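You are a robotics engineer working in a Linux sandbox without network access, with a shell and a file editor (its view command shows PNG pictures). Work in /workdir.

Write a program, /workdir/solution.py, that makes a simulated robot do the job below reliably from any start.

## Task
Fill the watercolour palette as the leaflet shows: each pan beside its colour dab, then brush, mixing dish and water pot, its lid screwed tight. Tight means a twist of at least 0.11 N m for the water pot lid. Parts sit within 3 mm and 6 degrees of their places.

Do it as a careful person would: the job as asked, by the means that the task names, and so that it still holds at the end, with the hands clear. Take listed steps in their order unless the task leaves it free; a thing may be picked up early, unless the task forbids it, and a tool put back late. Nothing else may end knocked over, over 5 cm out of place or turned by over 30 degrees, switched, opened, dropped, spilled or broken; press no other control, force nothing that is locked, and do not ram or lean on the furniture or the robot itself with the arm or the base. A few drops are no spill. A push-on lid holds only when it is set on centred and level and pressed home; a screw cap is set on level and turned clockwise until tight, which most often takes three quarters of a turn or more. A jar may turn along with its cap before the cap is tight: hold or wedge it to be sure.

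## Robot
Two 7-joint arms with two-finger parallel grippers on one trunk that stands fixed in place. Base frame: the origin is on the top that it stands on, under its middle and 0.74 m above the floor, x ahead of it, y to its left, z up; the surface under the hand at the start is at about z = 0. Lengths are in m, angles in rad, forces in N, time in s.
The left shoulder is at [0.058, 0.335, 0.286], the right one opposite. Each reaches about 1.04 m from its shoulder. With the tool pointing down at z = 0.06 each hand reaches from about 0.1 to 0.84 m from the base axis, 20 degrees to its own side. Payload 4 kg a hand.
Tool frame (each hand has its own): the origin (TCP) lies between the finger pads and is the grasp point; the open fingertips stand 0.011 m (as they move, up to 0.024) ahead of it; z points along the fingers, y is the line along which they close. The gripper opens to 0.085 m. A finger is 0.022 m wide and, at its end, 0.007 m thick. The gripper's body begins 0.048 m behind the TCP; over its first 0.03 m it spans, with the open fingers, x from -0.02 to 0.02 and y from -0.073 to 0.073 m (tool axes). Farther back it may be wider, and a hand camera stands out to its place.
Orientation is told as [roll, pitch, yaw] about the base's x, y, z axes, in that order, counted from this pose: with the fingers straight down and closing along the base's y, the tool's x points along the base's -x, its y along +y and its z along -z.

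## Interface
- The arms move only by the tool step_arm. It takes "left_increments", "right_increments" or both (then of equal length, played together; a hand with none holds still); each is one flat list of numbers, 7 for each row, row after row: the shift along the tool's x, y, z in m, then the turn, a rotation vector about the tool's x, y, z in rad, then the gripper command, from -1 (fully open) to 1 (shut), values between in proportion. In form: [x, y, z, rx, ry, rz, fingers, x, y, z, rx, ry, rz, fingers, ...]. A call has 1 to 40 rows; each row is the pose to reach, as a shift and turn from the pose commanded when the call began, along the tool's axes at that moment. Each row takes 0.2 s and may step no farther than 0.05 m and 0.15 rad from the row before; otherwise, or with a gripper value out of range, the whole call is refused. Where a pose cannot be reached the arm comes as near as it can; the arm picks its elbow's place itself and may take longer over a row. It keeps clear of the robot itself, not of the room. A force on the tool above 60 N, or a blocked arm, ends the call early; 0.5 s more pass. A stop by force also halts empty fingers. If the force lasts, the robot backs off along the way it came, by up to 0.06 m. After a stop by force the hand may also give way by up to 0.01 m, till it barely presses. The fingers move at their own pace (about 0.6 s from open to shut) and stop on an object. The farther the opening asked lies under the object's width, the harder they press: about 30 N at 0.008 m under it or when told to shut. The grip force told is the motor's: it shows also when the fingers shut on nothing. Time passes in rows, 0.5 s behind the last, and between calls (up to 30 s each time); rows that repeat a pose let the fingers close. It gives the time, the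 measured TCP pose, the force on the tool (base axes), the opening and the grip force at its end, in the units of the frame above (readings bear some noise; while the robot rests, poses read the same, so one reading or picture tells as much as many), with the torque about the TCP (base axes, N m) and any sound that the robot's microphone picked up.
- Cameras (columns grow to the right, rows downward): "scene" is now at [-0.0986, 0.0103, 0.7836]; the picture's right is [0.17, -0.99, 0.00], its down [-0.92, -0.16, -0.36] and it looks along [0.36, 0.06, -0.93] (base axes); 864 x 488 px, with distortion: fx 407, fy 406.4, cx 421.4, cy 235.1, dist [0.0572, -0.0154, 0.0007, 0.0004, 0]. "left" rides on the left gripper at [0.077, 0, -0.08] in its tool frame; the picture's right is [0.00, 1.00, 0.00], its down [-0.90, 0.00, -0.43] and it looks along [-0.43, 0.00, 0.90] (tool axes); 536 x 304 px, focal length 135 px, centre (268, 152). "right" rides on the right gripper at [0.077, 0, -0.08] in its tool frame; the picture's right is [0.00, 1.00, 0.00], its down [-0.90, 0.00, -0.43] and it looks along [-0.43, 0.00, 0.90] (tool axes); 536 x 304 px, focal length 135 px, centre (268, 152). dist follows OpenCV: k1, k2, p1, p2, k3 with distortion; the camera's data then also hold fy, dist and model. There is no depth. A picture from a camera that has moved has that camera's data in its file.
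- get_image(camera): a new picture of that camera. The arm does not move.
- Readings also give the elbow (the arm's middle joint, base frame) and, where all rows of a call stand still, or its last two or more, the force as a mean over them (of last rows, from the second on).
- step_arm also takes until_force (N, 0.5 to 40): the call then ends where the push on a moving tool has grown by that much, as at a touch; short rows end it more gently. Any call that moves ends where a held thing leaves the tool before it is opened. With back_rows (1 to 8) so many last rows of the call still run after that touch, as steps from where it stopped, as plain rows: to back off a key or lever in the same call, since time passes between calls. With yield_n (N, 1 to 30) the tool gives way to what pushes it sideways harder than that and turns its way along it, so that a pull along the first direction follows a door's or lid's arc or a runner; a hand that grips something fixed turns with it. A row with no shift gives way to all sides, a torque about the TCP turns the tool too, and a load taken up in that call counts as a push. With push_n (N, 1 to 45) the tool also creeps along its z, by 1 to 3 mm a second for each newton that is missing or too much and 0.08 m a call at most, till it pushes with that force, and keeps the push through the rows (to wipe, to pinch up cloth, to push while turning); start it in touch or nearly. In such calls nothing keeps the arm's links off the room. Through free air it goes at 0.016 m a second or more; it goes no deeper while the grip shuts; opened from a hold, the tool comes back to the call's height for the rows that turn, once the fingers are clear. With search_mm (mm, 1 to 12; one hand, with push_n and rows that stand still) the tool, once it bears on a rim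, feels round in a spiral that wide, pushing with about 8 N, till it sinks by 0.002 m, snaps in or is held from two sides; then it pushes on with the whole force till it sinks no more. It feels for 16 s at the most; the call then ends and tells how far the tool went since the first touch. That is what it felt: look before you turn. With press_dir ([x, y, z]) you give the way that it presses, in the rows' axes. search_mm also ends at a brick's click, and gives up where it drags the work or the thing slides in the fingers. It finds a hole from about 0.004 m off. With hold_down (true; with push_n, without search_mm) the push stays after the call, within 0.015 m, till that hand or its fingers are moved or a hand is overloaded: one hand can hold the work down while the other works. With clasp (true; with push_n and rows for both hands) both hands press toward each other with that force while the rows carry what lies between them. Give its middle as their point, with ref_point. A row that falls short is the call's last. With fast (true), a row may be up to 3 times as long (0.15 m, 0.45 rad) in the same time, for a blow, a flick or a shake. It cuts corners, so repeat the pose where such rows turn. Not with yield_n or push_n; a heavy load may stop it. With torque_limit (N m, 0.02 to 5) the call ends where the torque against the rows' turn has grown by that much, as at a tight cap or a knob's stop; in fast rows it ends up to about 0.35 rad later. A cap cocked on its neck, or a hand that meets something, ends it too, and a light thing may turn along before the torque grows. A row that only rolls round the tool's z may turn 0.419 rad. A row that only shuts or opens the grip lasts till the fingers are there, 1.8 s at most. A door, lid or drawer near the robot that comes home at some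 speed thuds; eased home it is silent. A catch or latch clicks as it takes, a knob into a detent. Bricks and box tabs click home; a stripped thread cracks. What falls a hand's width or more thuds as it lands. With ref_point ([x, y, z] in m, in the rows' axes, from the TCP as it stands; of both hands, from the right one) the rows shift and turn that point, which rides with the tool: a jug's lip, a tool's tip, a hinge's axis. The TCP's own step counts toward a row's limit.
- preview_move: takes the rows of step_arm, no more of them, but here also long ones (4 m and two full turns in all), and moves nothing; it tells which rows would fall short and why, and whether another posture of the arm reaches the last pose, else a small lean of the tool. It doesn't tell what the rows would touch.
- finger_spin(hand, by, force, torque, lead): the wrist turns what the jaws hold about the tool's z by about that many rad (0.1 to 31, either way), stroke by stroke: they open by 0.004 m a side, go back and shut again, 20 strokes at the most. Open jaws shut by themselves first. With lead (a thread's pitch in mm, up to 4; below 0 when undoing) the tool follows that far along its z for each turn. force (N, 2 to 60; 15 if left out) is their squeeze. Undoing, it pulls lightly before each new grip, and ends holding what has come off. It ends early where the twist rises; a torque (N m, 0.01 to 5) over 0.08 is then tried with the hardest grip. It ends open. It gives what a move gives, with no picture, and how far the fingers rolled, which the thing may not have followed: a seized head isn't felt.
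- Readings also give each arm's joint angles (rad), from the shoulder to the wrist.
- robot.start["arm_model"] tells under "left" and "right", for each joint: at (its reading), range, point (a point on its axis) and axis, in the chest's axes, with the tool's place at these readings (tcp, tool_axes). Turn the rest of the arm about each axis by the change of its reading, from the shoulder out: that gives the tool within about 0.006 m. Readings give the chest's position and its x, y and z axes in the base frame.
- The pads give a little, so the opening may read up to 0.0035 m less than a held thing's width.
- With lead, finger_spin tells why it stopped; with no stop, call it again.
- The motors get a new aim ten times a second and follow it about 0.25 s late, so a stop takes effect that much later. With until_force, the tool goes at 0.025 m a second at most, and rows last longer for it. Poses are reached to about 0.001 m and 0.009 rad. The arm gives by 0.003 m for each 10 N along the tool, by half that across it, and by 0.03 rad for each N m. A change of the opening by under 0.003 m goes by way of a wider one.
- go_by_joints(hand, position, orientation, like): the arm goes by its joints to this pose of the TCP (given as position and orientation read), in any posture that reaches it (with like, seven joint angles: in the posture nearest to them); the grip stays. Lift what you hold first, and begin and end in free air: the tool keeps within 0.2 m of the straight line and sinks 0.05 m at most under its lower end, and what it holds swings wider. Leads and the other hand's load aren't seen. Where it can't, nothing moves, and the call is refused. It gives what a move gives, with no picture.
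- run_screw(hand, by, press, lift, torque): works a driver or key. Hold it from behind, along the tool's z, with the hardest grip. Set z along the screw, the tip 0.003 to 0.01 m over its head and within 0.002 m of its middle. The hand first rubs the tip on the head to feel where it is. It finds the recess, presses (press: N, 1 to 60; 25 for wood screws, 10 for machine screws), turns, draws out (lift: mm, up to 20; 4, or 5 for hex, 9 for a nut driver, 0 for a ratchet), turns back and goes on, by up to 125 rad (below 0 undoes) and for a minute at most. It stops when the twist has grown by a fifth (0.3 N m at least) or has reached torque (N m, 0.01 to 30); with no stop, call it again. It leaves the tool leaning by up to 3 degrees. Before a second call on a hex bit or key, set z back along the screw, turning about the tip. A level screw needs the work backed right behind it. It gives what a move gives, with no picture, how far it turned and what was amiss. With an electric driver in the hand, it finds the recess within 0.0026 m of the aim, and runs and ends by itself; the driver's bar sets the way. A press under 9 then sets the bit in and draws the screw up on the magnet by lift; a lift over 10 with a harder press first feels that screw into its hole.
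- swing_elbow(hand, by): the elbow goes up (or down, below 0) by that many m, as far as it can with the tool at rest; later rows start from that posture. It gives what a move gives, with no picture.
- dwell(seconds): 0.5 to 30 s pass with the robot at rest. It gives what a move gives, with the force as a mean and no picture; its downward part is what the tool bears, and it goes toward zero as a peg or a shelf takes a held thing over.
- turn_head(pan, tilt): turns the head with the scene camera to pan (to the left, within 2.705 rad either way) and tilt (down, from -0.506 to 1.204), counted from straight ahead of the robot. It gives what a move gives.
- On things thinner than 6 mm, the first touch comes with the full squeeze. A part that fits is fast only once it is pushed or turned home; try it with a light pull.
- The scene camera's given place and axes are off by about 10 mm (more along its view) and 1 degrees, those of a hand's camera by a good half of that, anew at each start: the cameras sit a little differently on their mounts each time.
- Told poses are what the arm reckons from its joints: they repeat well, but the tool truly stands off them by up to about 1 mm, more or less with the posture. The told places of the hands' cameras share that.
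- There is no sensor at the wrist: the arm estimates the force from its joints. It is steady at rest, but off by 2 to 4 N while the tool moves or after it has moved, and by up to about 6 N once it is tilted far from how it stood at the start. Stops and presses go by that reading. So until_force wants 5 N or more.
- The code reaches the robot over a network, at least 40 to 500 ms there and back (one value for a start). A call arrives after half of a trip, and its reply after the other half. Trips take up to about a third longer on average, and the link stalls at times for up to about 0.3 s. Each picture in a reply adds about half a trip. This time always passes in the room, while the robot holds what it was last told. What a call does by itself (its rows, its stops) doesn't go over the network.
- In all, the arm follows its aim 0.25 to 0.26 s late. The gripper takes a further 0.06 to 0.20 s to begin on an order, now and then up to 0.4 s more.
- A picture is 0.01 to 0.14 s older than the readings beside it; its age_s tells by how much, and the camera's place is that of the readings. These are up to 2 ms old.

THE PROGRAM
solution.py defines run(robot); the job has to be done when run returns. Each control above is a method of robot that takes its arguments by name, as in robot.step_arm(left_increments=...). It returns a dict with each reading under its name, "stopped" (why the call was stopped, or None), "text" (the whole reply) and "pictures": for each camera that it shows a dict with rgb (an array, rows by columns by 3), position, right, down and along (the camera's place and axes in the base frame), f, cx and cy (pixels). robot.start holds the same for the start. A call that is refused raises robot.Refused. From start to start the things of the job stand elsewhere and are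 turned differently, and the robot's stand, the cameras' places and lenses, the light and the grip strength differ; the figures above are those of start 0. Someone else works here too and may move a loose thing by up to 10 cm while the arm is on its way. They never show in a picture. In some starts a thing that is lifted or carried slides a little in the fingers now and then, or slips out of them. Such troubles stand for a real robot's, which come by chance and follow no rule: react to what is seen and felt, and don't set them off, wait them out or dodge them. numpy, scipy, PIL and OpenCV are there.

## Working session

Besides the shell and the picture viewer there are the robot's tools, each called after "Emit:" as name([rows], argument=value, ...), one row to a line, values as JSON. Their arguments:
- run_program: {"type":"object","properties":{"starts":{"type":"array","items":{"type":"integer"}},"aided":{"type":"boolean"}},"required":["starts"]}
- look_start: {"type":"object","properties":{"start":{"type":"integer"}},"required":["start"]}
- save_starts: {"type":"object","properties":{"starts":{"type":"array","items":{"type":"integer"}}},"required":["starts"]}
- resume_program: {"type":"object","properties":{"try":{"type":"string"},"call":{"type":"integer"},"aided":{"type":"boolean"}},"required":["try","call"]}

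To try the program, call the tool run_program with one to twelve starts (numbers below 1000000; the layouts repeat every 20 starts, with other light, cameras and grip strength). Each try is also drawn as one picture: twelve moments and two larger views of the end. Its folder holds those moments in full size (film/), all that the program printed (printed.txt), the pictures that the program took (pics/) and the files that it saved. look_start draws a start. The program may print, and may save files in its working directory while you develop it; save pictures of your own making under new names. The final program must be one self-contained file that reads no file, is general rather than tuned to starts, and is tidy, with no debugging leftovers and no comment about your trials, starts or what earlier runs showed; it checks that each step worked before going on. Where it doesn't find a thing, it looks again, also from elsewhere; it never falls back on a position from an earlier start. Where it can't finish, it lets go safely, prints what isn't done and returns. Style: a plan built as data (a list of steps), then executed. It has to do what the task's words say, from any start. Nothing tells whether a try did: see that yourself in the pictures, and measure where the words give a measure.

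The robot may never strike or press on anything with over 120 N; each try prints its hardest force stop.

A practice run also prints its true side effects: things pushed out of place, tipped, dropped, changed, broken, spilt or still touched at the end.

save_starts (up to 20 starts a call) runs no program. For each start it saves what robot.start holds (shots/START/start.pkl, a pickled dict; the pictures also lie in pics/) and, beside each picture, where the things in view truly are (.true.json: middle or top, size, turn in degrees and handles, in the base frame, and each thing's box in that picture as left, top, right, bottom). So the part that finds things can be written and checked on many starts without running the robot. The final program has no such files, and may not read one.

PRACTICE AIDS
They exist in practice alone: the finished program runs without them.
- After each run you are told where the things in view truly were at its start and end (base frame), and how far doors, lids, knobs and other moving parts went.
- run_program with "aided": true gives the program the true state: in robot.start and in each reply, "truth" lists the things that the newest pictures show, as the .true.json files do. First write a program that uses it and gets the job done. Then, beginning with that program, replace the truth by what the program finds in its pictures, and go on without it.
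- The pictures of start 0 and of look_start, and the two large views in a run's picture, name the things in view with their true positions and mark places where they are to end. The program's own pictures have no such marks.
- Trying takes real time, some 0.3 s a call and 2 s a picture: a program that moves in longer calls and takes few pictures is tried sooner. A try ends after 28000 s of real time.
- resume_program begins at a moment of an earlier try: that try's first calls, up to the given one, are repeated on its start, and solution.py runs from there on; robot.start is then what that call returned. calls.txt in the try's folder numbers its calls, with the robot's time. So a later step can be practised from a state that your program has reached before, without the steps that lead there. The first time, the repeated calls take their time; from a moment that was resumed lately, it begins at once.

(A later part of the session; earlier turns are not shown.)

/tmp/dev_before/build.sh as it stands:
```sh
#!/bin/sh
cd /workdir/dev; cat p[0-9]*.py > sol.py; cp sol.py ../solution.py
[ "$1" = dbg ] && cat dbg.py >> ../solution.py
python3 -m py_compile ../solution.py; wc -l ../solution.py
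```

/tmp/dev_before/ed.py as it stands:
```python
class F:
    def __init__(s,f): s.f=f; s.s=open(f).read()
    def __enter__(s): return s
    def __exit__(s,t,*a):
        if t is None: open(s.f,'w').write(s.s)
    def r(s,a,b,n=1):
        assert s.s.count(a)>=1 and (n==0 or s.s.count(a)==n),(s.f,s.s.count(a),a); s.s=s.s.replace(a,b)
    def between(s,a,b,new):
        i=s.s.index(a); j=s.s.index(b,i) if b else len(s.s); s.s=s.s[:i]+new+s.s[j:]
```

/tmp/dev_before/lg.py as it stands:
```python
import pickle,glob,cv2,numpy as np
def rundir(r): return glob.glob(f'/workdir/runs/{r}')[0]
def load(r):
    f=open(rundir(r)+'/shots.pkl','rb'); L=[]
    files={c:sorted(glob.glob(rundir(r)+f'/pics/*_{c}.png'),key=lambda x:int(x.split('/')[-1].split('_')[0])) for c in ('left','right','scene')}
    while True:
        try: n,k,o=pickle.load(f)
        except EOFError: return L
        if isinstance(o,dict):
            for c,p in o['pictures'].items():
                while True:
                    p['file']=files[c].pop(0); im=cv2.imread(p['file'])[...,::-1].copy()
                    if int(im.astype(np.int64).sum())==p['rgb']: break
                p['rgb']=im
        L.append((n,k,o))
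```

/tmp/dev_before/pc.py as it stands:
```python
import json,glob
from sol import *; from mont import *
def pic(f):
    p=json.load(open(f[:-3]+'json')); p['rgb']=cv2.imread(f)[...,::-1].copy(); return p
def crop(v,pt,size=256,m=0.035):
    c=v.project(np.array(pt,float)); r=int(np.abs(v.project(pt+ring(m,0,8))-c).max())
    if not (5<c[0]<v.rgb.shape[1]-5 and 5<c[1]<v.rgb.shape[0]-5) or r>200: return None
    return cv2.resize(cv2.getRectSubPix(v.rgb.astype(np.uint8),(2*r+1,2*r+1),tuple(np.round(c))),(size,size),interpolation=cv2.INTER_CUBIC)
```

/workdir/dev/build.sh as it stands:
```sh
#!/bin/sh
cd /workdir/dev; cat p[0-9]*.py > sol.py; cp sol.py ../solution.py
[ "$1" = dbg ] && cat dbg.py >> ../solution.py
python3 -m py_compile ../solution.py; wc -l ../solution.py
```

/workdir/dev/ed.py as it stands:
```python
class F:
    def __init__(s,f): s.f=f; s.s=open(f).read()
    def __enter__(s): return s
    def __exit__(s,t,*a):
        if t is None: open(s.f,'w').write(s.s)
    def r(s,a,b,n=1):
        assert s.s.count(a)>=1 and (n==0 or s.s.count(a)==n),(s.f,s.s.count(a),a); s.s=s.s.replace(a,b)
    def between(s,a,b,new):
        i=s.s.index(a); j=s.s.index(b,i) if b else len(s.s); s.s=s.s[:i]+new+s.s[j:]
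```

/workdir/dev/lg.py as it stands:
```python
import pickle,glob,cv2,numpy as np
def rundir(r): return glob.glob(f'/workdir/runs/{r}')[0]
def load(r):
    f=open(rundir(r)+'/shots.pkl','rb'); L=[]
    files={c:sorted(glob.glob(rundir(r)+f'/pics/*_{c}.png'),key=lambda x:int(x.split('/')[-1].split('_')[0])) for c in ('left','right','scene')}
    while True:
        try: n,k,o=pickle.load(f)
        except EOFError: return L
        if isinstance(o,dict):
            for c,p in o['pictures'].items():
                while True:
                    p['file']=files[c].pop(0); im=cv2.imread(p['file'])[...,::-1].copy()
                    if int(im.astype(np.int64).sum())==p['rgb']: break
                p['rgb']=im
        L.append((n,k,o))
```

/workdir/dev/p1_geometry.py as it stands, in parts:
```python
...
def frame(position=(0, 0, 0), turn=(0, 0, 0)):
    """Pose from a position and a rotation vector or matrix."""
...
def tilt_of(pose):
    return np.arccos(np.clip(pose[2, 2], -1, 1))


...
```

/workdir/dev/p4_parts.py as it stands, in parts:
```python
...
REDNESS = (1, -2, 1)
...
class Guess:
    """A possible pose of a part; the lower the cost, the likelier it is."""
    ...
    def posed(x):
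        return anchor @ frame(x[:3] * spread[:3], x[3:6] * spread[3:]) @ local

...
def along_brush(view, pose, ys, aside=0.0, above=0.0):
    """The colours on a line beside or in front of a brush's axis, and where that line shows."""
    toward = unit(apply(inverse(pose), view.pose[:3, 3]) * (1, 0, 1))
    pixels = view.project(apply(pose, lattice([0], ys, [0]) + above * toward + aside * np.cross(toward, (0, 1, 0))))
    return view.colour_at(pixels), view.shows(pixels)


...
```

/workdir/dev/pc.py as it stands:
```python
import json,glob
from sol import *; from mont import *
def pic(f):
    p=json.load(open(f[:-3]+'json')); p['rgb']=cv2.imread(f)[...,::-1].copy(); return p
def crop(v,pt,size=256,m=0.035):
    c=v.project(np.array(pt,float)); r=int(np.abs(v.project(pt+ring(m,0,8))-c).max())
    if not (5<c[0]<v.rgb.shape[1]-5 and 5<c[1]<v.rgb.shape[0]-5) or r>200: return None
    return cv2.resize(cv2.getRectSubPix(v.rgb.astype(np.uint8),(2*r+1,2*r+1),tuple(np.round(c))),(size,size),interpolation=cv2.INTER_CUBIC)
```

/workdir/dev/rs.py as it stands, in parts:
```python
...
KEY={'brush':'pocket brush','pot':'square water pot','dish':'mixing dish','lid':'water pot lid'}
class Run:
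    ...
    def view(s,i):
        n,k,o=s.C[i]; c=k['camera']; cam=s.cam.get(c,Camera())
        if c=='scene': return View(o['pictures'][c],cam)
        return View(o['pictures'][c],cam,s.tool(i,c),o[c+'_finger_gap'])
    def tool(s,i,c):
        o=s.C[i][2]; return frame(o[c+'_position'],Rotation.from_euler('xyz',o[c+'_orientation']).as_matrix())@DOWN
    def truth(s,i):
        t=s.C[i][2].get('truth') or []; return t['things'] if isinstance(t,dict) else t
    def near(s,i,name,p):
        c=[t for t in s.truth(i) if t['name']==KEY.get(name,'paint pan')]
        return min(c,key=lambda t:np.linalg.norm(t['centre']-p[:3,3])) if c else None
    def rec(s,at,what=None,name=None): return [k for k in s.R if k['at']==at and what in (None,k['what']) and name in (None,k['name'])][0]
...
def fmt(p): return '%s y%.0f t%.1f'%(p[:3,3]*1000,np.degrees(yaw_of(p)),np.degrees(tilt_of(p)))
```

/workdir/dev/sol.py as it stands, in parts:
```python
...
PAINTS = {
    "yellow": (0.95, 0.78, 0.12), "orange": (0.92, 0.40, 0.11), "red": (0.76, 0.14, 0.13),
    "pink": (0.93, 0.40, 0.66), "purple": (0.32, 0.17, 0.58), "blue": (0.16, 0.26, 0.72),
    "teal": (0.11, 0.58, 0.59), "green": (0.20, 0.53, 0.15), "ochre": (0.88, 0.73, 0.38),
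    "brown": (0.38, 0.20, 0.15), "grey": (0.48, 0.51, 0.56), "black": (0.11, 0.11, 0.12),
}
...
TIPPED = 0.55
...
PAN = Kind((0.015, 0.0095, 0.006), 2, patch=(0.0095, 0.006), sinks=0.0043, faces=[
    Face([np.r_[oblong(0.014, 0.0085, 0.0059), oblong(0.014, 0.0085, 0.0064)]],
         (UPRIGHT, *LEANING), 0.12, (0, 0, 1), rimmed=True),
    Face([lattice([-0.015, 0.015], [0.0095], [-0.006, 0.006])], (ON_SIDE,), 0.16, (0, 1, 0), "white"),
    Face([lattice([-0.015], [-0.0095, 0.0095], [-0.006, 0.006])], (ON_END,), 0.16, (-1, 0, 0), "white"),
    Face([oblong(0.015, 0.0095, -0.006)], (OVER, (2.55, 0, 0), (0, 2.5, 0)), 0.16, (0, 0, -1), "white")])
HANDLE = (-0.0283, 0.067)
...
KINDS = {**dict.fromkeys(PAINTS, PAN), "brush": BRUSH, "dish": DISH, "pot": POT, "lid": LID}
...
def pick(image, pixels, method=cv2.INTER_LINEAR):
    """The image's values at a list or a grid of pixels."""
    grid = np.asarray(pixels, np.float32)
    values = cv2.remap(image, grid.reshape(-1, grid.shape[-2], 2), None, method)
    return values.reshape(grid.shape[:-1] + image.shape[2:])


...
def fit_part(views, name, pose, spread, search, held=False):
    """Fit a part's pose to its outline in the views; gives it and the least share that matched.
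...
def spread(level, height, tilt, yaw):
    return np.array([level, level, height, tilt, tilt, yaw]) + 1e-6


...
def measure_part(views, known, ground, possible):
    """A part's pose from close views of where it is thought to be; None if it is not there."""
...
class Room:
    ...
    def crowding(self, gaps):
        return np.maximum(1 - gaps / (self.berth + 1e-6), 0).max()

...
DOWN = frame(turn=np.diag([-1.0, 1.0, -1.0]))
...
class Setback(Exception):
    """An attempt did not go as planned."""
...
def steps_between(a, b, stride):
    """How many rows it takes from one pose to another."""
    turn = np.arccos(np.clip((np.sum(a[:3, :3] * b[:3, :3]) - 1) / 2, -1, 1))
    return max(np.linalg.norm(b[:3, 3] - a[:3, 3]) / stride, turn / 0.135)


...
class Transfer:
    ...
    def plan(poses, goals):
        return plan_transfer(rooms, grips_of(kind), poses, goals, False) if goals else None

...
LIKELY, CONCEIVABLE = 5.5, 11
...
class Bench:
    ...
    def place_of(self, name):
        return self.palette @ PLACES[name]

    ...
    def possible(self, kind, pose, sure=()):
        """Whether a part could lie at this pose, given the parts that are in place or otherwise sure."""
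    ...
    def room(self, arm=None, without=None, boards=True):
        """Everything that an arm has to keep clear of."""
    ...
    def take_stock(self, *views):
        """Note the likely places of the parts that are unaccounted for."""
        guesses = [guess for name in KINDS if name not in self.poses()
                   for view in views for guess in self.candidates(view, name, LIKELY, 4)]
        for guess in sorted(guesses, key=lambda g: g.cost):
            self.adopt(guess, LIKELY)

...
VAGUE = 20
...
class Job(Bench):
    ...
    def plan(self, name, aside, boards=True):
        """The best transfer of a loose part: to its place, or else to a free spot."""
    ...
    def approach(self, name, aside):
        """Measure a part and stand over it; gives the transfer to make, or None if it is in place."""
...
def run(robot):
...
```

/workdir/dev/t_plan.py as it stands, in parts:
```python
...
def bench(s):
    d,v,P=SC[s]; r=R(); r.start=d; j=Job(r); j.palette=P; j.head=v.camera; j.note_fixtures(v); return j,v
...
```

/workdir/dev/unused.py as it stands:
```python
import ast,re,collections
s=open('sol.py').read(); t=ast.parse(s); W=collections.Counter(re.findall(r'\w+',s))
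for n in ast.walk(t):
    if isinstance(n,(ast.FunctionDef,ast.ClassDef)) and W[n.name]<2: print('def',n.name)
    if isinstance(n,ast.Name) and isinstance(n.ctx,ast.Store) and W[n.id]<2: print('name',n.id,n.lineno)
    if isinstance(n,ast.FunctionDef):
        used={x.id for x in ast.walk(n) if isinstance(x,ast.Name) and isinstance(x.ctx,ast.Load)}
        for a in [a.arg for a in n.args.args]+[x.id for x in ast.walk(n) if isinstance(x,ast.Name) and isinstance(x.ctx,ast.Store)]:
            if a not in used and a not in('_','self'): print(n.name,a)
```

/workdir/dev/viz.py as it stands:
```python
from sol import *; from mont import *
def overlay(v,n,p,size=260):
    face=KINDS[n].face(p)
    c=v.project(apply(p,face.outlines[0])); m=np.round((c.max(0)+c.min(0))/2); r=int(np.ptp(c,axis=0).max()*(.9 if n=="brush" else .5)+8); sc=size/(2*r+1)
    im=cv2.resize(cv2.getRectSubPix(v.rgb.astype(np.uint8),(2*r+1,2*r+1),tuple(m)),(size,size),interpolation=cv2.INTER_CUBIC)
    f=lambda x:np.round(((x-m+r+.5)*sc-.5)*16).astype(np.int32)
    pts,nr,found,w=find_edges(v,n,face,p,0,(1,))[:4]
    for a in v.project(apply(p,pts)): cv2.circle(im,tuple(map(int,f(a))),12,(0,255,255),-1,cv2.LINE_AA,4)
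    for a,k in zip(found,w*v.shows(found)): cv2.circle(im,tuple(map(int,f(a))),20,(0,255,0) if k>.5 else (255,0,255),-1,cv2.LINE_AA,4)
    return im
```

View /tmp/a.png

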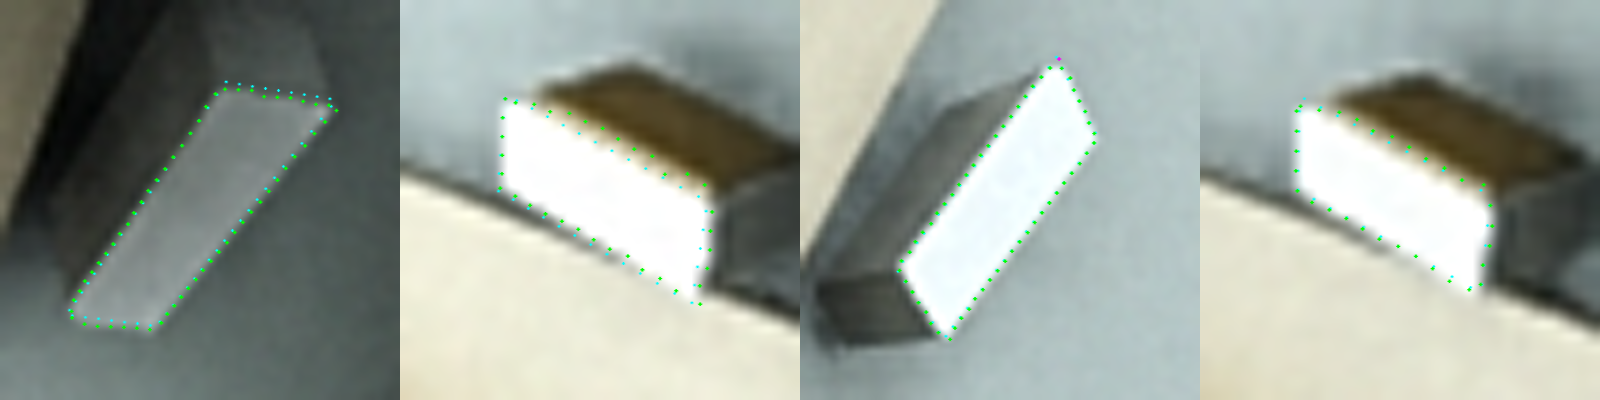

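```bash
cd /workdir/dev; mkdir -p old21 && cp p[0-9]*.py old21/; cat > e1.py <<'E'
from ed import F
with F('p4_parts.py' if __import__('os').path.exists('p4_parts.py') else __import__('glob').glob('p4*.py')[0]) as f:
    f.r('''    pose = align_brush(views, posed(x)) if name == "brush" else posed(x)
    return pose,''','''    pose = posed(x)
    if name == "brush":  # its shadow has the same outline
        pose = align_brush(views, pose)
        matched = [share * min(1, handle_redness(view, pose) / 0.13) for share, view in zip(matched, views)]
    return pose,''')
    f.r('''def align_brush(views, pose):''','''def redness(colours):
    return np.clip(colours @ REDNESS / (colours.sum(1) + 0.05), 0, 0.3)


def handle_redness(view, pose):
    colours, shown = along_brush(view, pose, np.linspace(*HANDLE, 40))
    return np.average(redness(colours), weights=shown + 1e-6)


def align_brush(views, pose):''')
    f.r('''(np.clip(colours @ REDNESS / (colours.sum(1) + 0.05), 0, 0.3) - 0.15)''','''(redness(colours) - 0.15)''')
    f.r('0.75 if kind is PAN and tilt_of(pose) > TIPPED','0.68 if kind is PAN and tilt_of(pose) > TIPPED')
import glob
with F(glob.glob('p8*.py')[0]) as f:
    f.r('''            self.take_stock(*views)
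            raise Setback("it is not where''','''            self.take_stock(*views)
            if known.cost < MEASURED:  # it was there before, so it is worth a look from elsewhere
                self.loose.setdefault(name, Guess(name, known.pose, VAGUE))
            raise Setback("it is not where''')
    f.r('LIKELY, CONCEIVABLE = 5.5, 11','MEASURED, LIKELY, CONCEIVABLE, VAGUE = 0.5, 5.5, 11, 20')
with F(glob.glob('p9*.py')[0]) as f:
    f.r('VAGUE = 20\n','')
    f.r('''        transfer = self.approach(name, aside)
        if transfer is None:''','''        transfer = None if name in self.placed else self.approach(name, aside)
        if transfer is None:''')
E
./py e1.py; ./build.sh dbg; ls ../runs | cut -c1-3 | uniq -c; cat dbg.py
```

```text
2192 ../solution.py
      1 002
      1 003
      1 004
      1 005
      1 006
      1 007
      2 008
      6 009
      2 010
     12 011
      1 012
     12 013
      3 014
      1 015
     12 016
     12 017
     12 018
      8 019
     10 020
      8 021
     12 022
     12 023


# ---- debugging recorder
import pickle as _pk, time as _tm, traceback as _tb
np.set_printoptions(precision=1, suppress=True, linewidth=200)
class _Rec:
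    def __init__(s, r):
        s.r = r; s.start = r.start; s.Refused = r.Refused; s.n = 0; s.t = 0; s.truth = []; s.live = not type(r).__name__.startswith('Fake')
        if s.live: s.f = open('shots.pkl', 'wb'); s.dump('start', {}, r.start)
    def dump(s, n, k, o):
        if not s.live: return
        if isinstance(o, dict):
            o = dict(o); o['pictures'] = {c: {**p, 'rgb': int(np.asarray(p['rgb']).astype(np.int64).sum())} for c, p in (o.get('pictures') or {}).items()}
        _pk.dump((n, k, o), s.f); s.f.flush()
    def __getattr__(s, n):
        def call(**k):
            if s.t > 2000: raise RuntimeError('too long')
            try: o = getattr(s.r, n)(**k)
            except s.Refused as e: s.dump(n, k, str(e)); print('   REFUSED', n, e); raise
            s.n += 1; s.dump(n, k, o); s.t = o.get('t', s.t)
            if n == 'get_image' and o.get('truth'): s.truth = o['truth']['things'] if isinstance(o['truth'], dict) else o['truth']
            snd = [l for l in o['text'].split('\n') if 'sound' in l or 'heard' in l or 'leant' in l]
            if (o.get('stopped') and 'as was asked' not in o['stopped']) or snd: _p('STOP', o.get('stopped'), snd)
            if n == 'finger_spin': _p('spin', o['fingers rolled'], o[k['hand'] + '_position'])
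            for h in ('left', 'right'):
                if h + '_increments' in k and abs(o[h + '_joint angles'][2]) > 1.7: _p('POSTURE', h, o[h + '_joint angles'])
            return o
        return call
def _p(*a): print('  [%d %.0fs]' % (_R.n, _R.t), *a)
def _fmt(p): return '%s y%.0f t%.1f' % (p[:3, 3] * 1000, np.degrees(yaw_of(p)), np.degrees(tilt_of(p)))
def _vs(name, p):
    key = {'brush': 'pocket brush', 'pot': 'square water pot', 'dish': 'mixing dish', 'lid': 'water pot lid'}.get(name, 'paint pan')
    c = [t for t in _R.truth if t['name'] == key]
    if not c: return ''
    t = min(c, key=lambda t: np.linalg.norm(t['centre'] - p[:3, 3]))
    return '| err %s y%.0f true t%s' % ((p[:3, 3] - t['centre']) * 1000, (np.degrees(yaw_of(p)) - t['yaw'] + 45) % 90 - 45, t['tilt'])
def _after(owner, fn, hook):
    f = owner[fn] if isinstance(owner, dict) else getattr(owner, fn)
    def g(*a, **k):
        t = _tm.process_time(); r = f(*a, **k); hook(r, _tm.process_time() - t, *a); return r
    owner.__setitem__(fn, g) if isinstance(owner, dict) else setattr(owner, fn, g)
_vi = View.__init__
def _vinit(s, *a, **k): _vi(s, *a, **k); s.call = _R.n
View.__init__ = _vinit
def _keep(what, views, name, pose, r):
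    _R.dump('#' + what, dict(calls=[v.call for v in views], name=name, pose=pose, result=r, palette=_J.palette, boards=_J.boards, cam=dict(vars(views[0].camera))), None)
_after(globals(), 'measure_part', lambda r, t, v, k, *g: (_keep('measure', v, k.name, k.pose, r and (r.pose, r.cost)), _p('measure', k.name, ('%s c%.2f %s %s' % (_fmt(r.pose), r.cost, KINDS[k.name].face(r.pose).colour or '', _vs(k.name, r.pose))) if r else 'NONE at ' + _fmt(k.pose) + _vs(k.name, k.pose))))
_after(globals(), 'measure_load', lambda r, t, v, l: (_keep('load', [v], l.name, l.pose, r), _p('load', l.name, 'NONE' if r is None else _vs(l.name, v.tool @ r))))
_after(globals(), 'fit_camera', lambda r, t, c, *a: _p('camera', c.mount[:3, 3] * 1000, turn_of(c.mount) * 1000, c.white, 'palette', _fmt(r), [len(d) for _, d in a[0]], 'misfit %.2f' % max(np.median(abs(dab_errors(v, d, r))) for v, d in a[0])))
_after(Job, 'plan', lambda r, t, j, n, *a: _p('plan %s %s w%.0f lean%.0f/%.0f play%.0f c%.1f/%.1f %s %.1fs' % (n, r.arm.name, r.grip.width * 1000, np.degrees(tilt_of(r.pick.tool @ DOWN)), np.degrees(tilt_of(r.place.tool @ DOWN)), (r.pick.opening - r.grip.width) * 1000, r.grip.cost, r.cost, '' if r.final else 'STAGE', t)))
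_SEEN = []
def _stock(r, t, j, v, *a):
    new = [(n, g) for n, g in j.loose.items() if g not in _SEEN and g.cost > .6]; _SEEN.extend(g for n, g in new); _keep('stock', [v], None, None, None)
    _p('stock %.1fs' % t, ' '.join('%s(%.0f,%.0f)%.1f' % (n, *g.pose[:2, 3] * 1000, g.cost) for n, g in new), 'MISSING', *[n for n in KINDS if n not in j.poses()])
_after(Job, 'take_stock', _stock)
_after(Job, 'lower', lambda r, t, j, tool, *a: _p('lower', r, (j.arm.pose - tool)[:3, 3] * 1000, 'palette', _fmt(j.palette)))
_after(Job, '__init__', lambda r, t, j, *a: globals().__setitem__('_J', j))
ATTEMPTS = 10
_after(globals(), 'fit_part', lambda r, t, v, n, p, s, *a: s[1] == 0.0004 and _p('held', n, (inverse(v[0].tool) @ (r[0] - p))[:3, 3] * 1000, np.degrees(turn_of(inverse(v[0].tool) @ r[0] @ inverse(p) @ v[0].tool)), 'm%.2f' % r[1], 'prior', _vs(n, p)))
_tv, _mv = Arm.travel, Arm.move
def _travel(s, goal, room, *a, **k):
    s._room = room
    try: _tv(s, goal, room, *a, **k)
    finally: s._room = None
def _move(s, *poses, **k):
    if getattr(s, '_room', None):
        g = np.array([s._room.hand_gaps(p, s.gap) for p in poses]); i, j = np.unravel_index(g.argmin(), g.shape)
        if g.min() < 0.002: _p('ROUTE gap %.0f at %d/%d' % (g.min() * 1000, i, len(poses)), s.name, _fmt(poses[i] @ DOWN), 'solid', inverse(s._room.into[j])[:3, 3] * 1000, s._room.half[j] * 1000)
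    _mv(s, *poses, **k)
Arm.travel, Arm.move = _travel, _move
_run = run
def run(robot):
    global _R
    _R = _Rec(robot); t = _tm.time(); c = _tm.process_time()
    try: _run(_R)
    except Exception:
        if not _R.live: raise
        print(_tb.format_exc())
    if _R.live: _R.f.close()
    print((' ' * 3100 + '\n') + 'calls', _R.n, 'sim', _R.t, 'real %.0f cpu %.0f' % (_tm.time() - t, _tm.process_time() - c))
```

```bash
cd /workdir/dev; cat > e2.py <<'E'
from ed import F
import glob
with F(glob.glob('p9*.py')[0]) as f:
    f.r('''    troubles = (Setback, robot.Refused, ValueError, cv2.error)  # the last two: a picture that upsets a fit
''','')
    f.r('except troubles as trouble:','except Exception as trouble:  # a setback, a refused call or a picture that upsets a fit')
    f.r('contextlib.suppress(*troubles)','contextlib.suppress(Exception)')
with F('dbg.py') as f:
    f.r('_run = run\n','''def _loud(fn):
    f = getattr(Job, fn)
    def g(*a, **k):
        try: return f(*a, **k)
        except (Setback, RuntimeError): raise
        except Exception: print(_tb.format_exc()); raise
    setattr(Job, fn, g)
for _f in ('put', 'inspect', 'survey', 'withdraw', 'recover'): _loud(_f)
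_run = run
''')
E
./py e2.py; ./build.sh dbg; sed -i '/take_stock(v,5.5)/d; /print(.START/c\    print("START",s)' t_plan.py; (time ./py t_plan.py $(seq 0 19) > /tmp/plan_old.txt) 2>&1 | grep real; sed -i 's/ [0-9.]*s$//' /tmp/plan_old.txt; wc -l /tmp/plan_old.txt; head -20 /tmp/plan_old.txt
```

```text
2199 ../solution.py
real	2m49.465s
124 /tmp/plan_old.txt
START 0
   orange@[0.15 0.21] r w19 lean15 play14 c1.3/2.1 
   blue@[ 0.22 -0.3 ] l w19 lean15 play14 c0.9/1.5 STAGE
   teal@[0.3  0.29] l w30 lean15 play14 c1.3/1.9 
   ochre@[0.18 0.34] l w30 lean30 play14 c1.5/2.5 STAGE
   brush@[ 0.41 -0.23] r w9 lean0 play14 c0.0/1.1 
START 1
   red@[ 0.17 -0.25] l w30 lean15 play14 c1.6/2.6 
   purple@[0.07 0.23] l w19 lean30 play14 c1.5/2.8 STAGE
   blue@[ 0.38 -0.5 ] r w30 lean15 play14 c1.3/2.0 
   ochre@[0.19 0.21] r w19 lean15 play14 c0.9/1.4 STAGE
   brown@[ 0.23 -0.34] r w30 lean30 play14 c1.5/2.4 STAGE
START 2
   orange@[0.2  0.33] l w30 lean30 play14 c1.5/2.7 STAGE
   purple@[0.28 0.39] l w19 lean15 play14 c1.3/2.0 
   blue@[ 0.13 -0.28] l w30 lean30 play14 c1.5/3.6 STAGE
   green@[0.46 0.27] l w19 lean0 play14 c1.6/2.8 
   ochre@[0.25 0.32] r w30 lean0 play14 c1.1/2.2 
START 3
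   purple@[0.23 0.32] l w30 lean15 play14 c1.2/2.1 STAGE
```

```bash
cd /workdir/dev; cat > t_regrip.py <<'E'
from rs import *
import time
for s,at in (('023_start119',327),('023_start118',343),('022_start105',337)):
    r=Run(s); k=r.rec(at,'measure','brush'); j=r.bench(k); j.placed=set(PAINTS)
    for d in ((0,-.003,0),(0.0006,.003,0.001),(-.001,-.004,.001),(0,.006,0),(0,-.008,0)):
        j.loose={'brush':Guess('brush',j.place_of('brush')@frame(d),0)}; t=time.time()
        tr=j.plan('brush',False)
        print(s,d,tr.arm.name,'lean%.0f play%.0f c%.1f/%.1f'%(np.degrees(tilt_of(tr.pick.tool@DOWN)),(tr.pick.opening-tr.grip.width)*1000,tr.grip.cost,tr.cost),tr.final,'%.1fs'%(time.time()-t))
E
./py t_regrip.py; cat > e3.py <<'E'
from ed import F
import glob
with F(glob.glob('p7*.py')[0]) as f:
    f.r('cost += 0.7 * room.crowding(gaps)','cost += np.interp(room.crowding(gaps), (0, 0.75, 1), (0, 0.52, 1.4))')
E
./py e3.py; ./build.sh dbg; ./py t_regrip.py; ./py t_plan.py $(seq 0 19) > /tmp/plan_new.txt; sed -i 's/ [0-9.]*s$//' /tmp/plan_new.txt; diff /tmp/plan_old.txt /tmp/plan_new.txt
```

```text
023_start119 (0, -0.003, 0) left lean0 play9 c0.0/1.5 True 1.2s
023_start119 (0.0006, 0.003, 0.001) left lean0 play5 c0.0/1.7 True 0.2s
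023_start119 (-0.001, -0.004, 0.001) left lean0 play5 c0.0/1.8 True 0.2s
023_start119 (0, 0.006, 0) left lean0 play9 c0.0/1.5 True 0.1s
023_start119 (0, -0.008, 0) left lean0 play9 c0.0/1.5 True 0.1s
023_start118 (0, -0.003, 0) right lean0 play9 c0.0/1.6 True 0.1s
023_start118 (0.0006, 0.003, 0.001) right lean0 play5 c0.0/1.8 True 0.2s
023_start118 (-0.001, -0.004, 0.001) right lean0 play5 c0.0/1.9 True 0.2s
023_start118 (0, 0.006, 0) right lean0 play9 c0.0/1.6 True 0.1s
023_start118 (0, -0.008, 0) right lean0 play9 c0.0/1.6 True 0.1s
022_start105 (0, -0.003, 0) left lean0 play9 c0.0/1.7 True 0.1s
022_start105 (0.0006, 0.003, 0.001) left lean0 play5 c0.0/1.9 True 0.2s
022_start105 (-0.001, -0.004, 0.001) left lean0 play5 c0.0/1.9 True 0.2s
022_start105 (0, 0.006, 0) left lean0 play9 c0.0/1.7 True 0.2s
022_start105 (0, -0.008, 0) left lean0 play9 c0.0/1.7 True 0.2s
2199 ../solution.py
023_start119 (0, -0.003, 0) left lean0 play5 c0.0/1.6 True 1.0s
023_start119 (0.0006, 0.003, 0.001) left lean0 play5 c0.0/1.7 True 0.1s
023_start119 (-0.001, -0.004, 0.001) left lean0 play5 c0.0/1.9 True 0.2s
023_start119 (0, 0.006, 0) left lean0 play5 c0.0/1.6 True 0.1s
023_start119 (0, -0.008, 0) left lean0 play5 c0.0/1.6 True 0.1s
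023_start118 (0, -0.003, 0) right lean0 play5 c0.0/1.7 True 0.1s
023_start118 (0.0006, 0.003, 0.001) right lean0 play5 c0.0/1.8 True 0.2s
023_start118 (-0.001, -0.004, 0.001) right lean0 play5 c0.0/2.0 True 0.2s
023_start118 (0, 0.006, 0) right lean0 play5 c0.0/1.8 True 0.2s
023_start118 (0, -0.008, 0) right lean0 play5 c0.0/1.7 True 0.2s
022_start105 (0, -0.003, 0) left lean0 play5 c0.0/1.8 True 0.2s
022_start105 (0.0006, 0.003, 0.001) left lean0 play5 c0.0/1.9 True 0.2s
022_start105 (-0.001, -0.004, 0.001) left lean0 play5 c0.0/2.0 True 0.2s
022_start105 (0, 0.006, 0) left lean0 play5 c0.0/1.8 True 0.2s
022_start105 (0, -0.008, 0) left lean0 play5 c0.0/1.8 True 0.1s
17c17
<    green@[0.46 0.27] l w19 lean0 play14 c1.6/2.8 
---
>    green@[0.46 0.27] l w19 lean15 play14 c0.9/1.9 STAGE
21a22
>    black@[0.6  0.29] l w30 lean0 play14 c0.6/2.2 
42c43
<    blue@[ 0.27 -0.29] l w30 lean15 play14 c1.2/2.5 STAGE
---
>    blue@[ 0.27 -0.29] r w30 lean30 play14 c1.5/2.7 STAGE
67d67
<    dish@[ 0.26 -0.3 ] l w44 lean0 play14 c0.6/1.7 
97,98c97,98
<    grey@[0.34 0.38] l w30 lean0 play14 c0.6/2.2 
<    brown@[ 0.17 -0.28] l w19 lean15 play14 c0.9/1.6 STAGE
---
>    grey@[0.34 0.38] l w19 lean0 play9 c0.6/2.3 
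>    brown@[ 0.17 -0.28] l w19 lean15 play14 c0.9/1.5 STAGE
106c106
<    brown@[ 0.1  -0.01] l w19 lean0 play14 c0.3/1.2 STAGE
---
>    brown@[ 0.1  -0.01] l w19 lean0 play14 c0.5/1.5 STAGE
```

```bash
cd /workdir/dev; cat old21/p[0-9]*.py > sol_old.py; cat > t_ab.py <<'E'
from rs import *
import sys, sol_old as O
def placed(r,k,j):
    T=r.truth(k['calls'][0])+r.truth(k['calls'][1])
    return {n for n in KINDS if n!=k['name'] and any(t['name']==KEY.get(n,'paint pan') and t['tilt']<8+180*(n=='brush') and np.linalg.norm(t['centre']-j.place_of(n)[:3,3])<.003 for t in T)}
for s in sys.argv[1:]:
    r=Run(s); j=None; N=0
    for k in r.R:
        if k['what']!='measure' or not (k['name']=='brush' or k['name'] in PAINTS and (k['result'] is None or k['result'][1]>.38)): continue
        j=j or r.bench(k); j.palette=k['palette']; j.placed=placed(r,k,j)
        vs=[r.view(i) for i in k['calls']]; N+=1
        g=measure_part(vs,Guess(k['name'],k['pose'],0),j.ground,j.possible)
        if k['name']!='brush' and (g is None or tilt_of(g.pose)<TIPPED): continue
        o=O.measure_part(vs,O.Guess(k['name'],k['pose'],0),j.ground,lambda kind,p:j.possible(KINDS[k['name']],p))
        if (g is None)!=(o is None) or g and abs(g.pose-o.pose)[:3,3].max()>1e-3:
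            t=r.near(k['calls'][1],k['name'],(g or o).pose)
            print(s,k['at'],k['name'],'old',o and fmt(o.pose)+' c%.2f'%o.cost,'| new',g and fmt(g.pose)+' c%.2f'%g.cost,'| true',t and (t['centre'],t['tilt']),flush=True)
    print(s,N,flush=True)
E
A=$(ls ../runs | grep -E '^0(18|19|23)'); B=$(ls ../runs | grep -E '^0(20|21|22|17)'); (./py t_ab.py $A > /tmp/abA.txt 2>&1 &) ; timeout 570 ./py t_ab.py $B > /tmp/abB.txt 2>&1; cat /tmp/abA.txt /tmp/abB.txt | grep -vE '^0[0-9]+_start[0-9]+ [0-9]+$' | cut -c1-200; grep -cE '^0[0-9]+_start[0-9]+ [0-9]+$' /tmp/abA.txt /tmp/abB.txt
```

```text
018_start26 646 black old None | new [257.4  28.3  15.1] y-175 t41.8 c0.31 | true ([0.299, 0.111, 0.027], 167)
018_start26 753 black old [314.5 139.7  28.6] y104 t29.4 c0.46 | new [298.3 111.4  27.5] y141 t166.0 c0.44 | true ([0.299, 0.111, 0.027], 167)
018_start28 325 brush old [ 425.3 -262.5    8. ] y-5 t2.2 c0.24 | new [ 425.6 -265.2   18.5] y-5 t0.7 c0.36 | true ([0.426, -0.266, 0.018], 9)
018_start30 176 yellow old None | new [ 336.7 -166.5    8.8] y-1 t102.8 c0.47 | true ([0.242, -0.181, 0.012], 0)
018_start30 269 yellow old None | new [403.  241.4  12.1] y-63 t165.9 c0.46 | true ([0.403, 0.241, 0.012], 180)
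018_start30 269 grey old None | new [403.  241.4  12.1] y-63 t165.9 c0.46 | true ([0.403, 0.241, 0.012], 180)
018_start30 454 yellow old None | new [402.4 312.8  11.8] y78 t173.1 c0.40 | true ([0.402, 0.313, 0.012], 180)
018_start30 832 yellow old None | new [336.6 103.8  24.1] y-26 t178.0 c0.44 | true ([0.341, 0.122, 0.024], 0)
018_start30 899 yellow old None | new [272.6 104.8  27.8] y80 t176.8 c0.46 | true ([0.341, 0.122, 0.024], 0)
018_start30 905 grey old None | new [402.2 312.5  11.8] y141 t175.6 c0.42 | true ([0.402, 0.313, 0.012], 180)
018_start30 999 yellow old None | new [343.7 104.5  21.5] y-145 t172.5 c0.43 | true ([0.341, 0.122, 0.024], 0)
018_start30 1027 yellow old None | new [353.1 136.4  36.7] y89 t76.9 c0.41 | true ([0.341, 0.122, 0.024], 0)
018_start32 325 black old None | new [255.8 -27.6  31.8] y-168 t150.8 c0.41 | true ([0.257, -0.027, 0.03], 151)
018_start32 576 black old None | new [ 380.2 -119.1    5.8] y-177 t171.2 c0.42 | true ([0.38, -0.12, 0.006], 180)
018_start38 674 brown old None | new [ 501.5 -245.4   12.4] y-178 t88.0 c0.44 | true ([0.341, -0.071, 0.024], 0)
018_start38 721 brown old None | new [ 500.4 -223.5   14.7] y179 t85.2 c0.40 | true ([0.341, -0.071, 0.024], 0)
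018_start38 855 brown old None | new [ 497.5 -244.3   17.8] y-7 t97.2 c0.44 | true ([0.341, -0.071, 0.024], 0)
018_start38 909 brown old None | new [ 497.5 -205.3   11.6] y-98 t147.7 c0.46 | true ([0.341, -0.071, 0.024], 0)
019_start26 200 red old None | new [286.7 187.4  25.7] y-105 t177.0 c0.47 | true ([0.341, 0.193, 0.027], 163)
021_start31 65 orange old None | new [279.1 -67.6  18.1] y53 t87.7 c0.42 | true ([0.233, -0.026, 0.014], 138)
021_start31 98 orange old None | new [446.4 -55.5  16.4] y92 t131.3 c0.42 | true ([0.233, -0.026, 0.014], 138)
021_start37 76 brush old [ 448.7 -339.2   11.5] y8 t1.8 c0.33 | new [ 447.8 -333.8   18.9] y7 t0.2 c0.35 | true ([0.448, -0.333, 0.018], 9)
/tmp/abA.txt:13
/tmp/abB.txt:42
```

```bash
cd /workdir/dev; pkill -f t_ab.py; cat > e4.py <<'E'
from ed import F
import glob
with F(glob.glob('p4*.py')[0]) as f:
    f.r('''        if (matched > (0.68 if kind is PAN and tilt_of(pose) > TIPPED else 0.5)
''','''        unforeseen = steps_between(pose, known.pose, 0.0025) > 1
        if (matched > (0.65 + 0.1 * unforeseen if kind is PAN and tilt_of(pose) > TIPPED else 0.5)
''')
E
./py e4.py; ./build.sh dbg; cat > t_ab2.py <<'E'
# only the first guess (known) matters
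from rs import *
import sys
for s in sys.argv[1:]:
    r=Run(s); j=None
    for k in r.R:
        if k['what']!='measure' or k['name'] not in PAINTS or tilt_of(k['pose'])<TIPPED: continue
        vs=[r.view(i) for i in k['calls']]
        p,m=fit_part(vs,k['name'],k['pose'],spread(0.005, 0.006, 0.15, 0.2), 5)
        if m<.85: p,m=fit_part(vs,k['name'],p,spread(0.005, 0.006, 0.2, 0.2), 2)
        if .55<m<=.75 and steps_between(p,k['pose'],.0025)<1.5:
            t=r.near(k['calls'][1],k['name'],p)
            print(s,k['at'],k['name'],fmt(p),'m%.2f'%m,'st%.1f'%steps_between(p,k['pose'],.0025),'| true',t and (t['centre'],t['tilt']),flush=True)
E
timeout 570 ./py t_ab2.py $(ls ../runs | grep -E '^0(1[136789]|2)')
```

```text
2200 ../solution.py
017_start74 94 red [438.9 134.8   9.1] y170 t85.8 m0.72 st0.7 | true ([0.44, 0.135, 0.01], 90)
018_start30 119 yellow [403.5 241.6  12.1] y151 t176.3 m0.70 st0.5 | true ([0.403, 0.241, 0.012], 180)
018_start30 269 yellow [403.6 241.6  11.9] y-75 t175.7 m0.64 st0.6 | true ([0.403, 0.241, 0.012], 180)
018_start30 454 grey [402.4 312.8  11.8] y77 t173.0 m0.75 st0.9 | true ([0.402, 0.313, 0.012], 180)
018_start30 569 grey [401.7 313.1  11.9] y-45 t173.7 m0.66 st0.8 | true ([0.402, 0.313, 0.012], 180)
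018_start30 832 yellow [336.6 103.8  24.1] y-26 t178.0 m0.71 st1.0 | true ([0.341, 0.122, 0.024], 0)
018_start30 1003 yellow [284.6 139.3  25.5] y-144 t176.1 m0.72 st0.9 | true ([0.341, 0.122, 0.024], 0)
018_start32 576 black [ 380.2 -119.2    5.7] y-1 t171.7 m0.69 st1.1 | true ([0.38, -0.12, 0.006], 180)
018_start38 1115 brown [263.3  47.4  30.4] y-87 t83.5 m0.63 st1.2 | true ([0.279, 0.045, 0.024], 0)
019_start26 216 red [496.6 209.   14.3] y-3 t90.8 m0.72 st1.3 | true ([0.389, 0.313, 0.012], 0)
019_start26 397 red [110.2 538.3   6.4] y-60 t171.1 m0.60 st1.1 | true ([0.111, 0.539, 0.006], 0)
019_start26 476 red [495.  208.6  14.2] y167 t84.6 m0.67 st1.1 | true ([0.389, 0.313, 0.012], 0)
019_start26 494 red [340.3 428.6  12. ] y-43 t177.3 m0.67 st0.4 | true ([0.34, 0.429, 0.012], 0)
021_start31 88 orange [235.2 -22.5  12.4] y-85 t95.1 m0.62 st1.3 | true ([0.233, -0.026, 0.014], 138)
021_start31 302 orange [234.7 -25.9   7.4] y-47 t174.9 m0.55 st1.4 | true ([0.233, -0.026, 0.014], 138)
021_start31 443 orange [300.7   6.5  33.4] y176 t92.4 m0.62 st1.0 | true ([0.233, -0.026, 0.014], 138)
023_start114 214 ochre [195.1 287.3   9.2] y80 t91.7 m0.71 st0.4 | true ([0.195, 0.287, 0.01], 90)
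```

```bash
cd /workdir/dev; sed -i 's/known.pose, 0.0025) > 1/known.pose, 0.002) > 1/' p4*.py; ./build.sh dbg; python3 unused.py; awk 'length>120' sol.py
```

```text
2200 ../solution.py
def run
```

Emit:
run_program(starts=[119,134,122,123,124,125,126,127,128,129,130,131], aided=true)

```text
start 119: the program ran to its end; ended at 763 s after 411 calls; force stops 0; side effects: none; picture: runs/024_start119/film.png
truly, at the start (base frame, m): paint pan middle [0.373, 0.314, 0.012], turned 22.0 degrees; paint pan middle [0.226, 0.282, 0.012], turned -61.0 degrees; paint pan middle [0.288, -0.181, 0.012], turned 27.0 degrees; paint pan middle [0.33, 0.325, 0.012], turned -81.0 degrees; paint pan middle [0.179, 0.367, 0.006], turned -70.0 degrees; paint pan middle [0.205, -0.359, 0.006], turned -148.0 degrees; paint pan middle [0.335, 0.221, 0.012], turned 65.0 degrees; paint pan middle [0.453, 0.231, 0.012], turned -23.0 degrees; paint pan middle [0.252, 0.325, 0.012], turned -81.0 degrees; paint pan middle [0.239, -0.219, 0.012], turned 165.0 degrees; paint pan middle [0.33, 0.397, 0.012], turned -95.0 degrees; paint pan middle [0.455, 0.379, 0.011], turned -126.0 degrees; pocket brush middle [0.413, -0.235, 0.018], turned -90.0 degrees; square water pot middle [0.339, -0.131, 0.024], turned -10.0 degrees; mixing dish middle [0.333, -0.297, 0.014], turned -90.0 degrees; water pot lid middle [0.357, -0.237, 0.012], turned -169.0 degrees
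truly, at the end (base frame, m): paint pan middle [0.341, 0.144, 0.024], turned 90.0 degrees; paint pan middle [0.341, 0.121, 0.024], turned -90.0 degrees; paint pan middle [0.341, 0.099, 0.024], turned 90.0 degrees; paint pan middle [0.341, 0.075, 0.024], turned 90.0 degrees; paint pan middle [0.341, 0.051, 0.024], turned -90.0 degrees; paint pan middle [0.341, 0.029, 0.024], turned -90.0 degrees; paint pan middle [0.279, 0.145, 0.024], turned -90.0 degrees; paint pan middle [0.279, 0.121, 0.024], turned 91.0 degrees; paint pan middle [0.279, 0.098, 0.024], turned 90.0 degrees; paint pan middle [0.278, 0.075, 0.024], turned 90.0 degrees; paint pan middle [0.279, 0.052, 0.024], turned -90.0 degrees; paint pan middle [0.279, 0.029, 0.024], turned 90.0 degrees; pocket brush middle [0.31, 0.076, 0.03], turned -90.0 degrees; square water pot middle [0.342, -0.027, 0.036], turned 0.0 degrees; mixing dish middle [0.278, -0.027, 0.026], turned -44.0 degrees; water pot lid middle [0.342, -0.027, 0.053], turned 37.0 degrees
                                                                                                                                                                                                                                                                                                                                                                                                                                                                                                                                                                                                                                                                                                                                                                                                                                                                                                                                                                                                                                                                                                                                                                                                                                                                                                                                                                                                                       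                                                                                                                                                                                                                                                                                                                                                                                                                                                                                                                                                                                                                                                                                                                                                                                                                                                                                                                                                                                                                                                                                                                                      
calls 411 sim 762.8 real 1157 cpu 107

start 134: the program ran to its end; ended at 920 s after 425 calls; force stops 0; side effects: none; picture: runs/024_start134/film.png
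truly, at the start (base frame, m): paint pan middle [0.507, 0.322, 0.006], turned -105.0 degrees; paint pan middle [0.245, 0.238, 0.012], turned -167.0 degrees; paint pan middle [0.196, -0.123, 0.006], turned -3.0 degrees; paint pan middle [0.356, 0.328, 0.012], turned -167.0 degrees; paint pan middle [0.268, 0.43, 0.012], turned 108.0 degrees; paint pan middle [0.349, -0.406, 0.006], turned 156.0 degrees; paint pan middle [0.356, 0.255, 0.012], turned 64.0 degrees; paint pan middle [0.433, 0.222, 0.012], turned -119.0 degrees; paint pan middle [0.195, 0.287, 0.01], turned 170.0 degrees; paint pan middle [0.17, -0.281, 0.006], turned -68.0 degrees; paint pan middle [0.345, 0.383, 0.012], turned -1.0 degrees; paint pan middle [0.385, 0.386, 0.012], turned -68.0 degrees; pocket brush middle [0.462, -0.219, 0.018], turned -86.0 degrees; square water pot middle [0.41, -0.118, 0.024], turned -52.0 degrees; mixing dish middle [0.387, -0.287, 0.014], turned -86.0 degrees; water pot lid middle [0.409, -0.198, 0.012], turned -114.0 degrees
truly, at the end (base frame, m): paint pan middle [0.341, 0.144, 0.024], turned -90.0 degrees; paint pan middle [0.341, 0.122, 0.024], turned 90.0 degrees; paint pan middle [0.341, 0.098, 0.024], turned -90.0 degrees; paint pan middle [0.341, 0.075, 0.024], turned 90.0 degrees; paint pan middle [0.341, 0.052, 0.024], turned 90.0 degrees; paint pan middle [0.341, 0.029, 0.024], turned -90.0 degrees; paint pan middle [0.279, 0.145, 0.024], turned -90.0 degrees; paint pan middle [0.279, 0.121, 0.024], turned -90.0 degrees; paint pan middle [0.278, 0.098, 0.024], turned 90.0 degrees; paint pan middle [0.278, 0.075, 0.024], turned -90.0 degrees; paint pan middle [0.279, 0.052, 0.024], turned -90.0 degrees; paint pan middle [0.279, 0.028, 0.024],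 turned -90.0 degrees; pocket brush middle [0.31, 0.078, 0.03], turned -90.0 degrees; square water pot middle [0.342, -0.027, 0.036], turned 0.0 degrees; mixing dish middle [0.279, -0.027, 0.026], turned -90.0 degrees; water pot lid middle [0.342, -0.027, 0.053], turned 65.0 degrees
                                                                                                                                                                                                                                                                                                                                                                                                                                                                                                                                                                                                                                                                                                                                                                                                                                                                                                                                                                                                                                                                                                                                                                                                                                                                                                                                                                                                                                                                                                                                                                                                                                                                                                                                                                                                                                                                                                                                                                                                                                                                                                                                                                                                    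                                                                                                                                                                                                                                                                                                                                                         
calls 425 sim 919.4 real 1383 cpu 129

start 122: the program ran to its end; ended at 962 s after 488 calls; force stops 0; side effects: none; picture: runs/024_start122/film.png
truly, at the start (base frame, m): paint pan middle [0.425, 0.321, 0.012], turned -65.0 degrees; paint pan middle [0.197, 0.326, 0.006], turned 2.0 degrees; paint pan middle [0.271, -0.178, 0.012], turned -137.0 degrees; paint pan middle [0.346, 0.339, 0.012], turned 70.0 degrees; paint pan middle [0.28, 0.388, 0.012], turned 55.0 degrees; paint pan middle [0.13, -0.278, 0.006], turned -116.0 degrees; paint pan middle [0.381, 0.292, 0.012], turned 165.0 degrees; paint pan middle [0.457, 0.272, 0.011], turned 53.0 degrees; paint pan middle [0.253, 0.318, 0.012], turned -79.0 degrees; paint pan middle [0.136, -0.131, 0.006], turned -118.0 degrees; paint pan middle [0.329, 0.393, 0.012], turned -94.0 degrees; paint pan middle [0.586, 0.396, 0.006], turned 13.0 degrees; pocket brush middle [0.42, -0.236, 0.018], turned -91.0 degrees; square water pot middle [0.379, -0.166, 0.024], turned 16.0 degrees; mixing dish middle [0.355, -0.32, 0.014], turned 25.0 degrees; water pot lid middle [0.292, -0.234, 0.012], turned 128.0 degrees
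truly, at the end (base frame, m): paint pan middle [0.341, 0.144, 0.024], turned -90.0 degrees; paint pan middle [0.341, 0.122, 0.024], turned 90.0 degrees; paint pan middle [0.341, 0.099, 0.024], turned -90.0 degrees; paint pan middle [0.341, 0.075, 0.024], turned -90.0 degrees; paint pan middle [0.341, 0.052, 0.024], turned 90.0 degrees; paint pan middle [0.341, 0.029, 0.024], turned 90.0 degrees; paint pan middle [0.279, 0.144, 0.024], turned 90.0 degrees; paint pan middle [0.279, 0.121, 0.024], turned 90.0 degrees; paint pan middle [0.279, 0.098, 0.024], turned -90.0 degrees; paint pan middle [0.278, 0.075, 0.024], turned -90.0 degrees; paint pan middle [0.279, 0.051, 0.024], turned -90.0 degrees; paint pan middle [0.278, 0.029, 0.024], turned -90.0 degrees; pocket brush middle [0.31, 0.077, 0.03], turned -90.0 degrees; square water pot middle [0.342, -0.027, 0.036], turned 2.0 degrees; mixing dish middle [0.279, -0.027, 0.026], turned 81.0 degrees; water pot lid middle [0.342, -0.027, 0.053], turned -37.0 degrees
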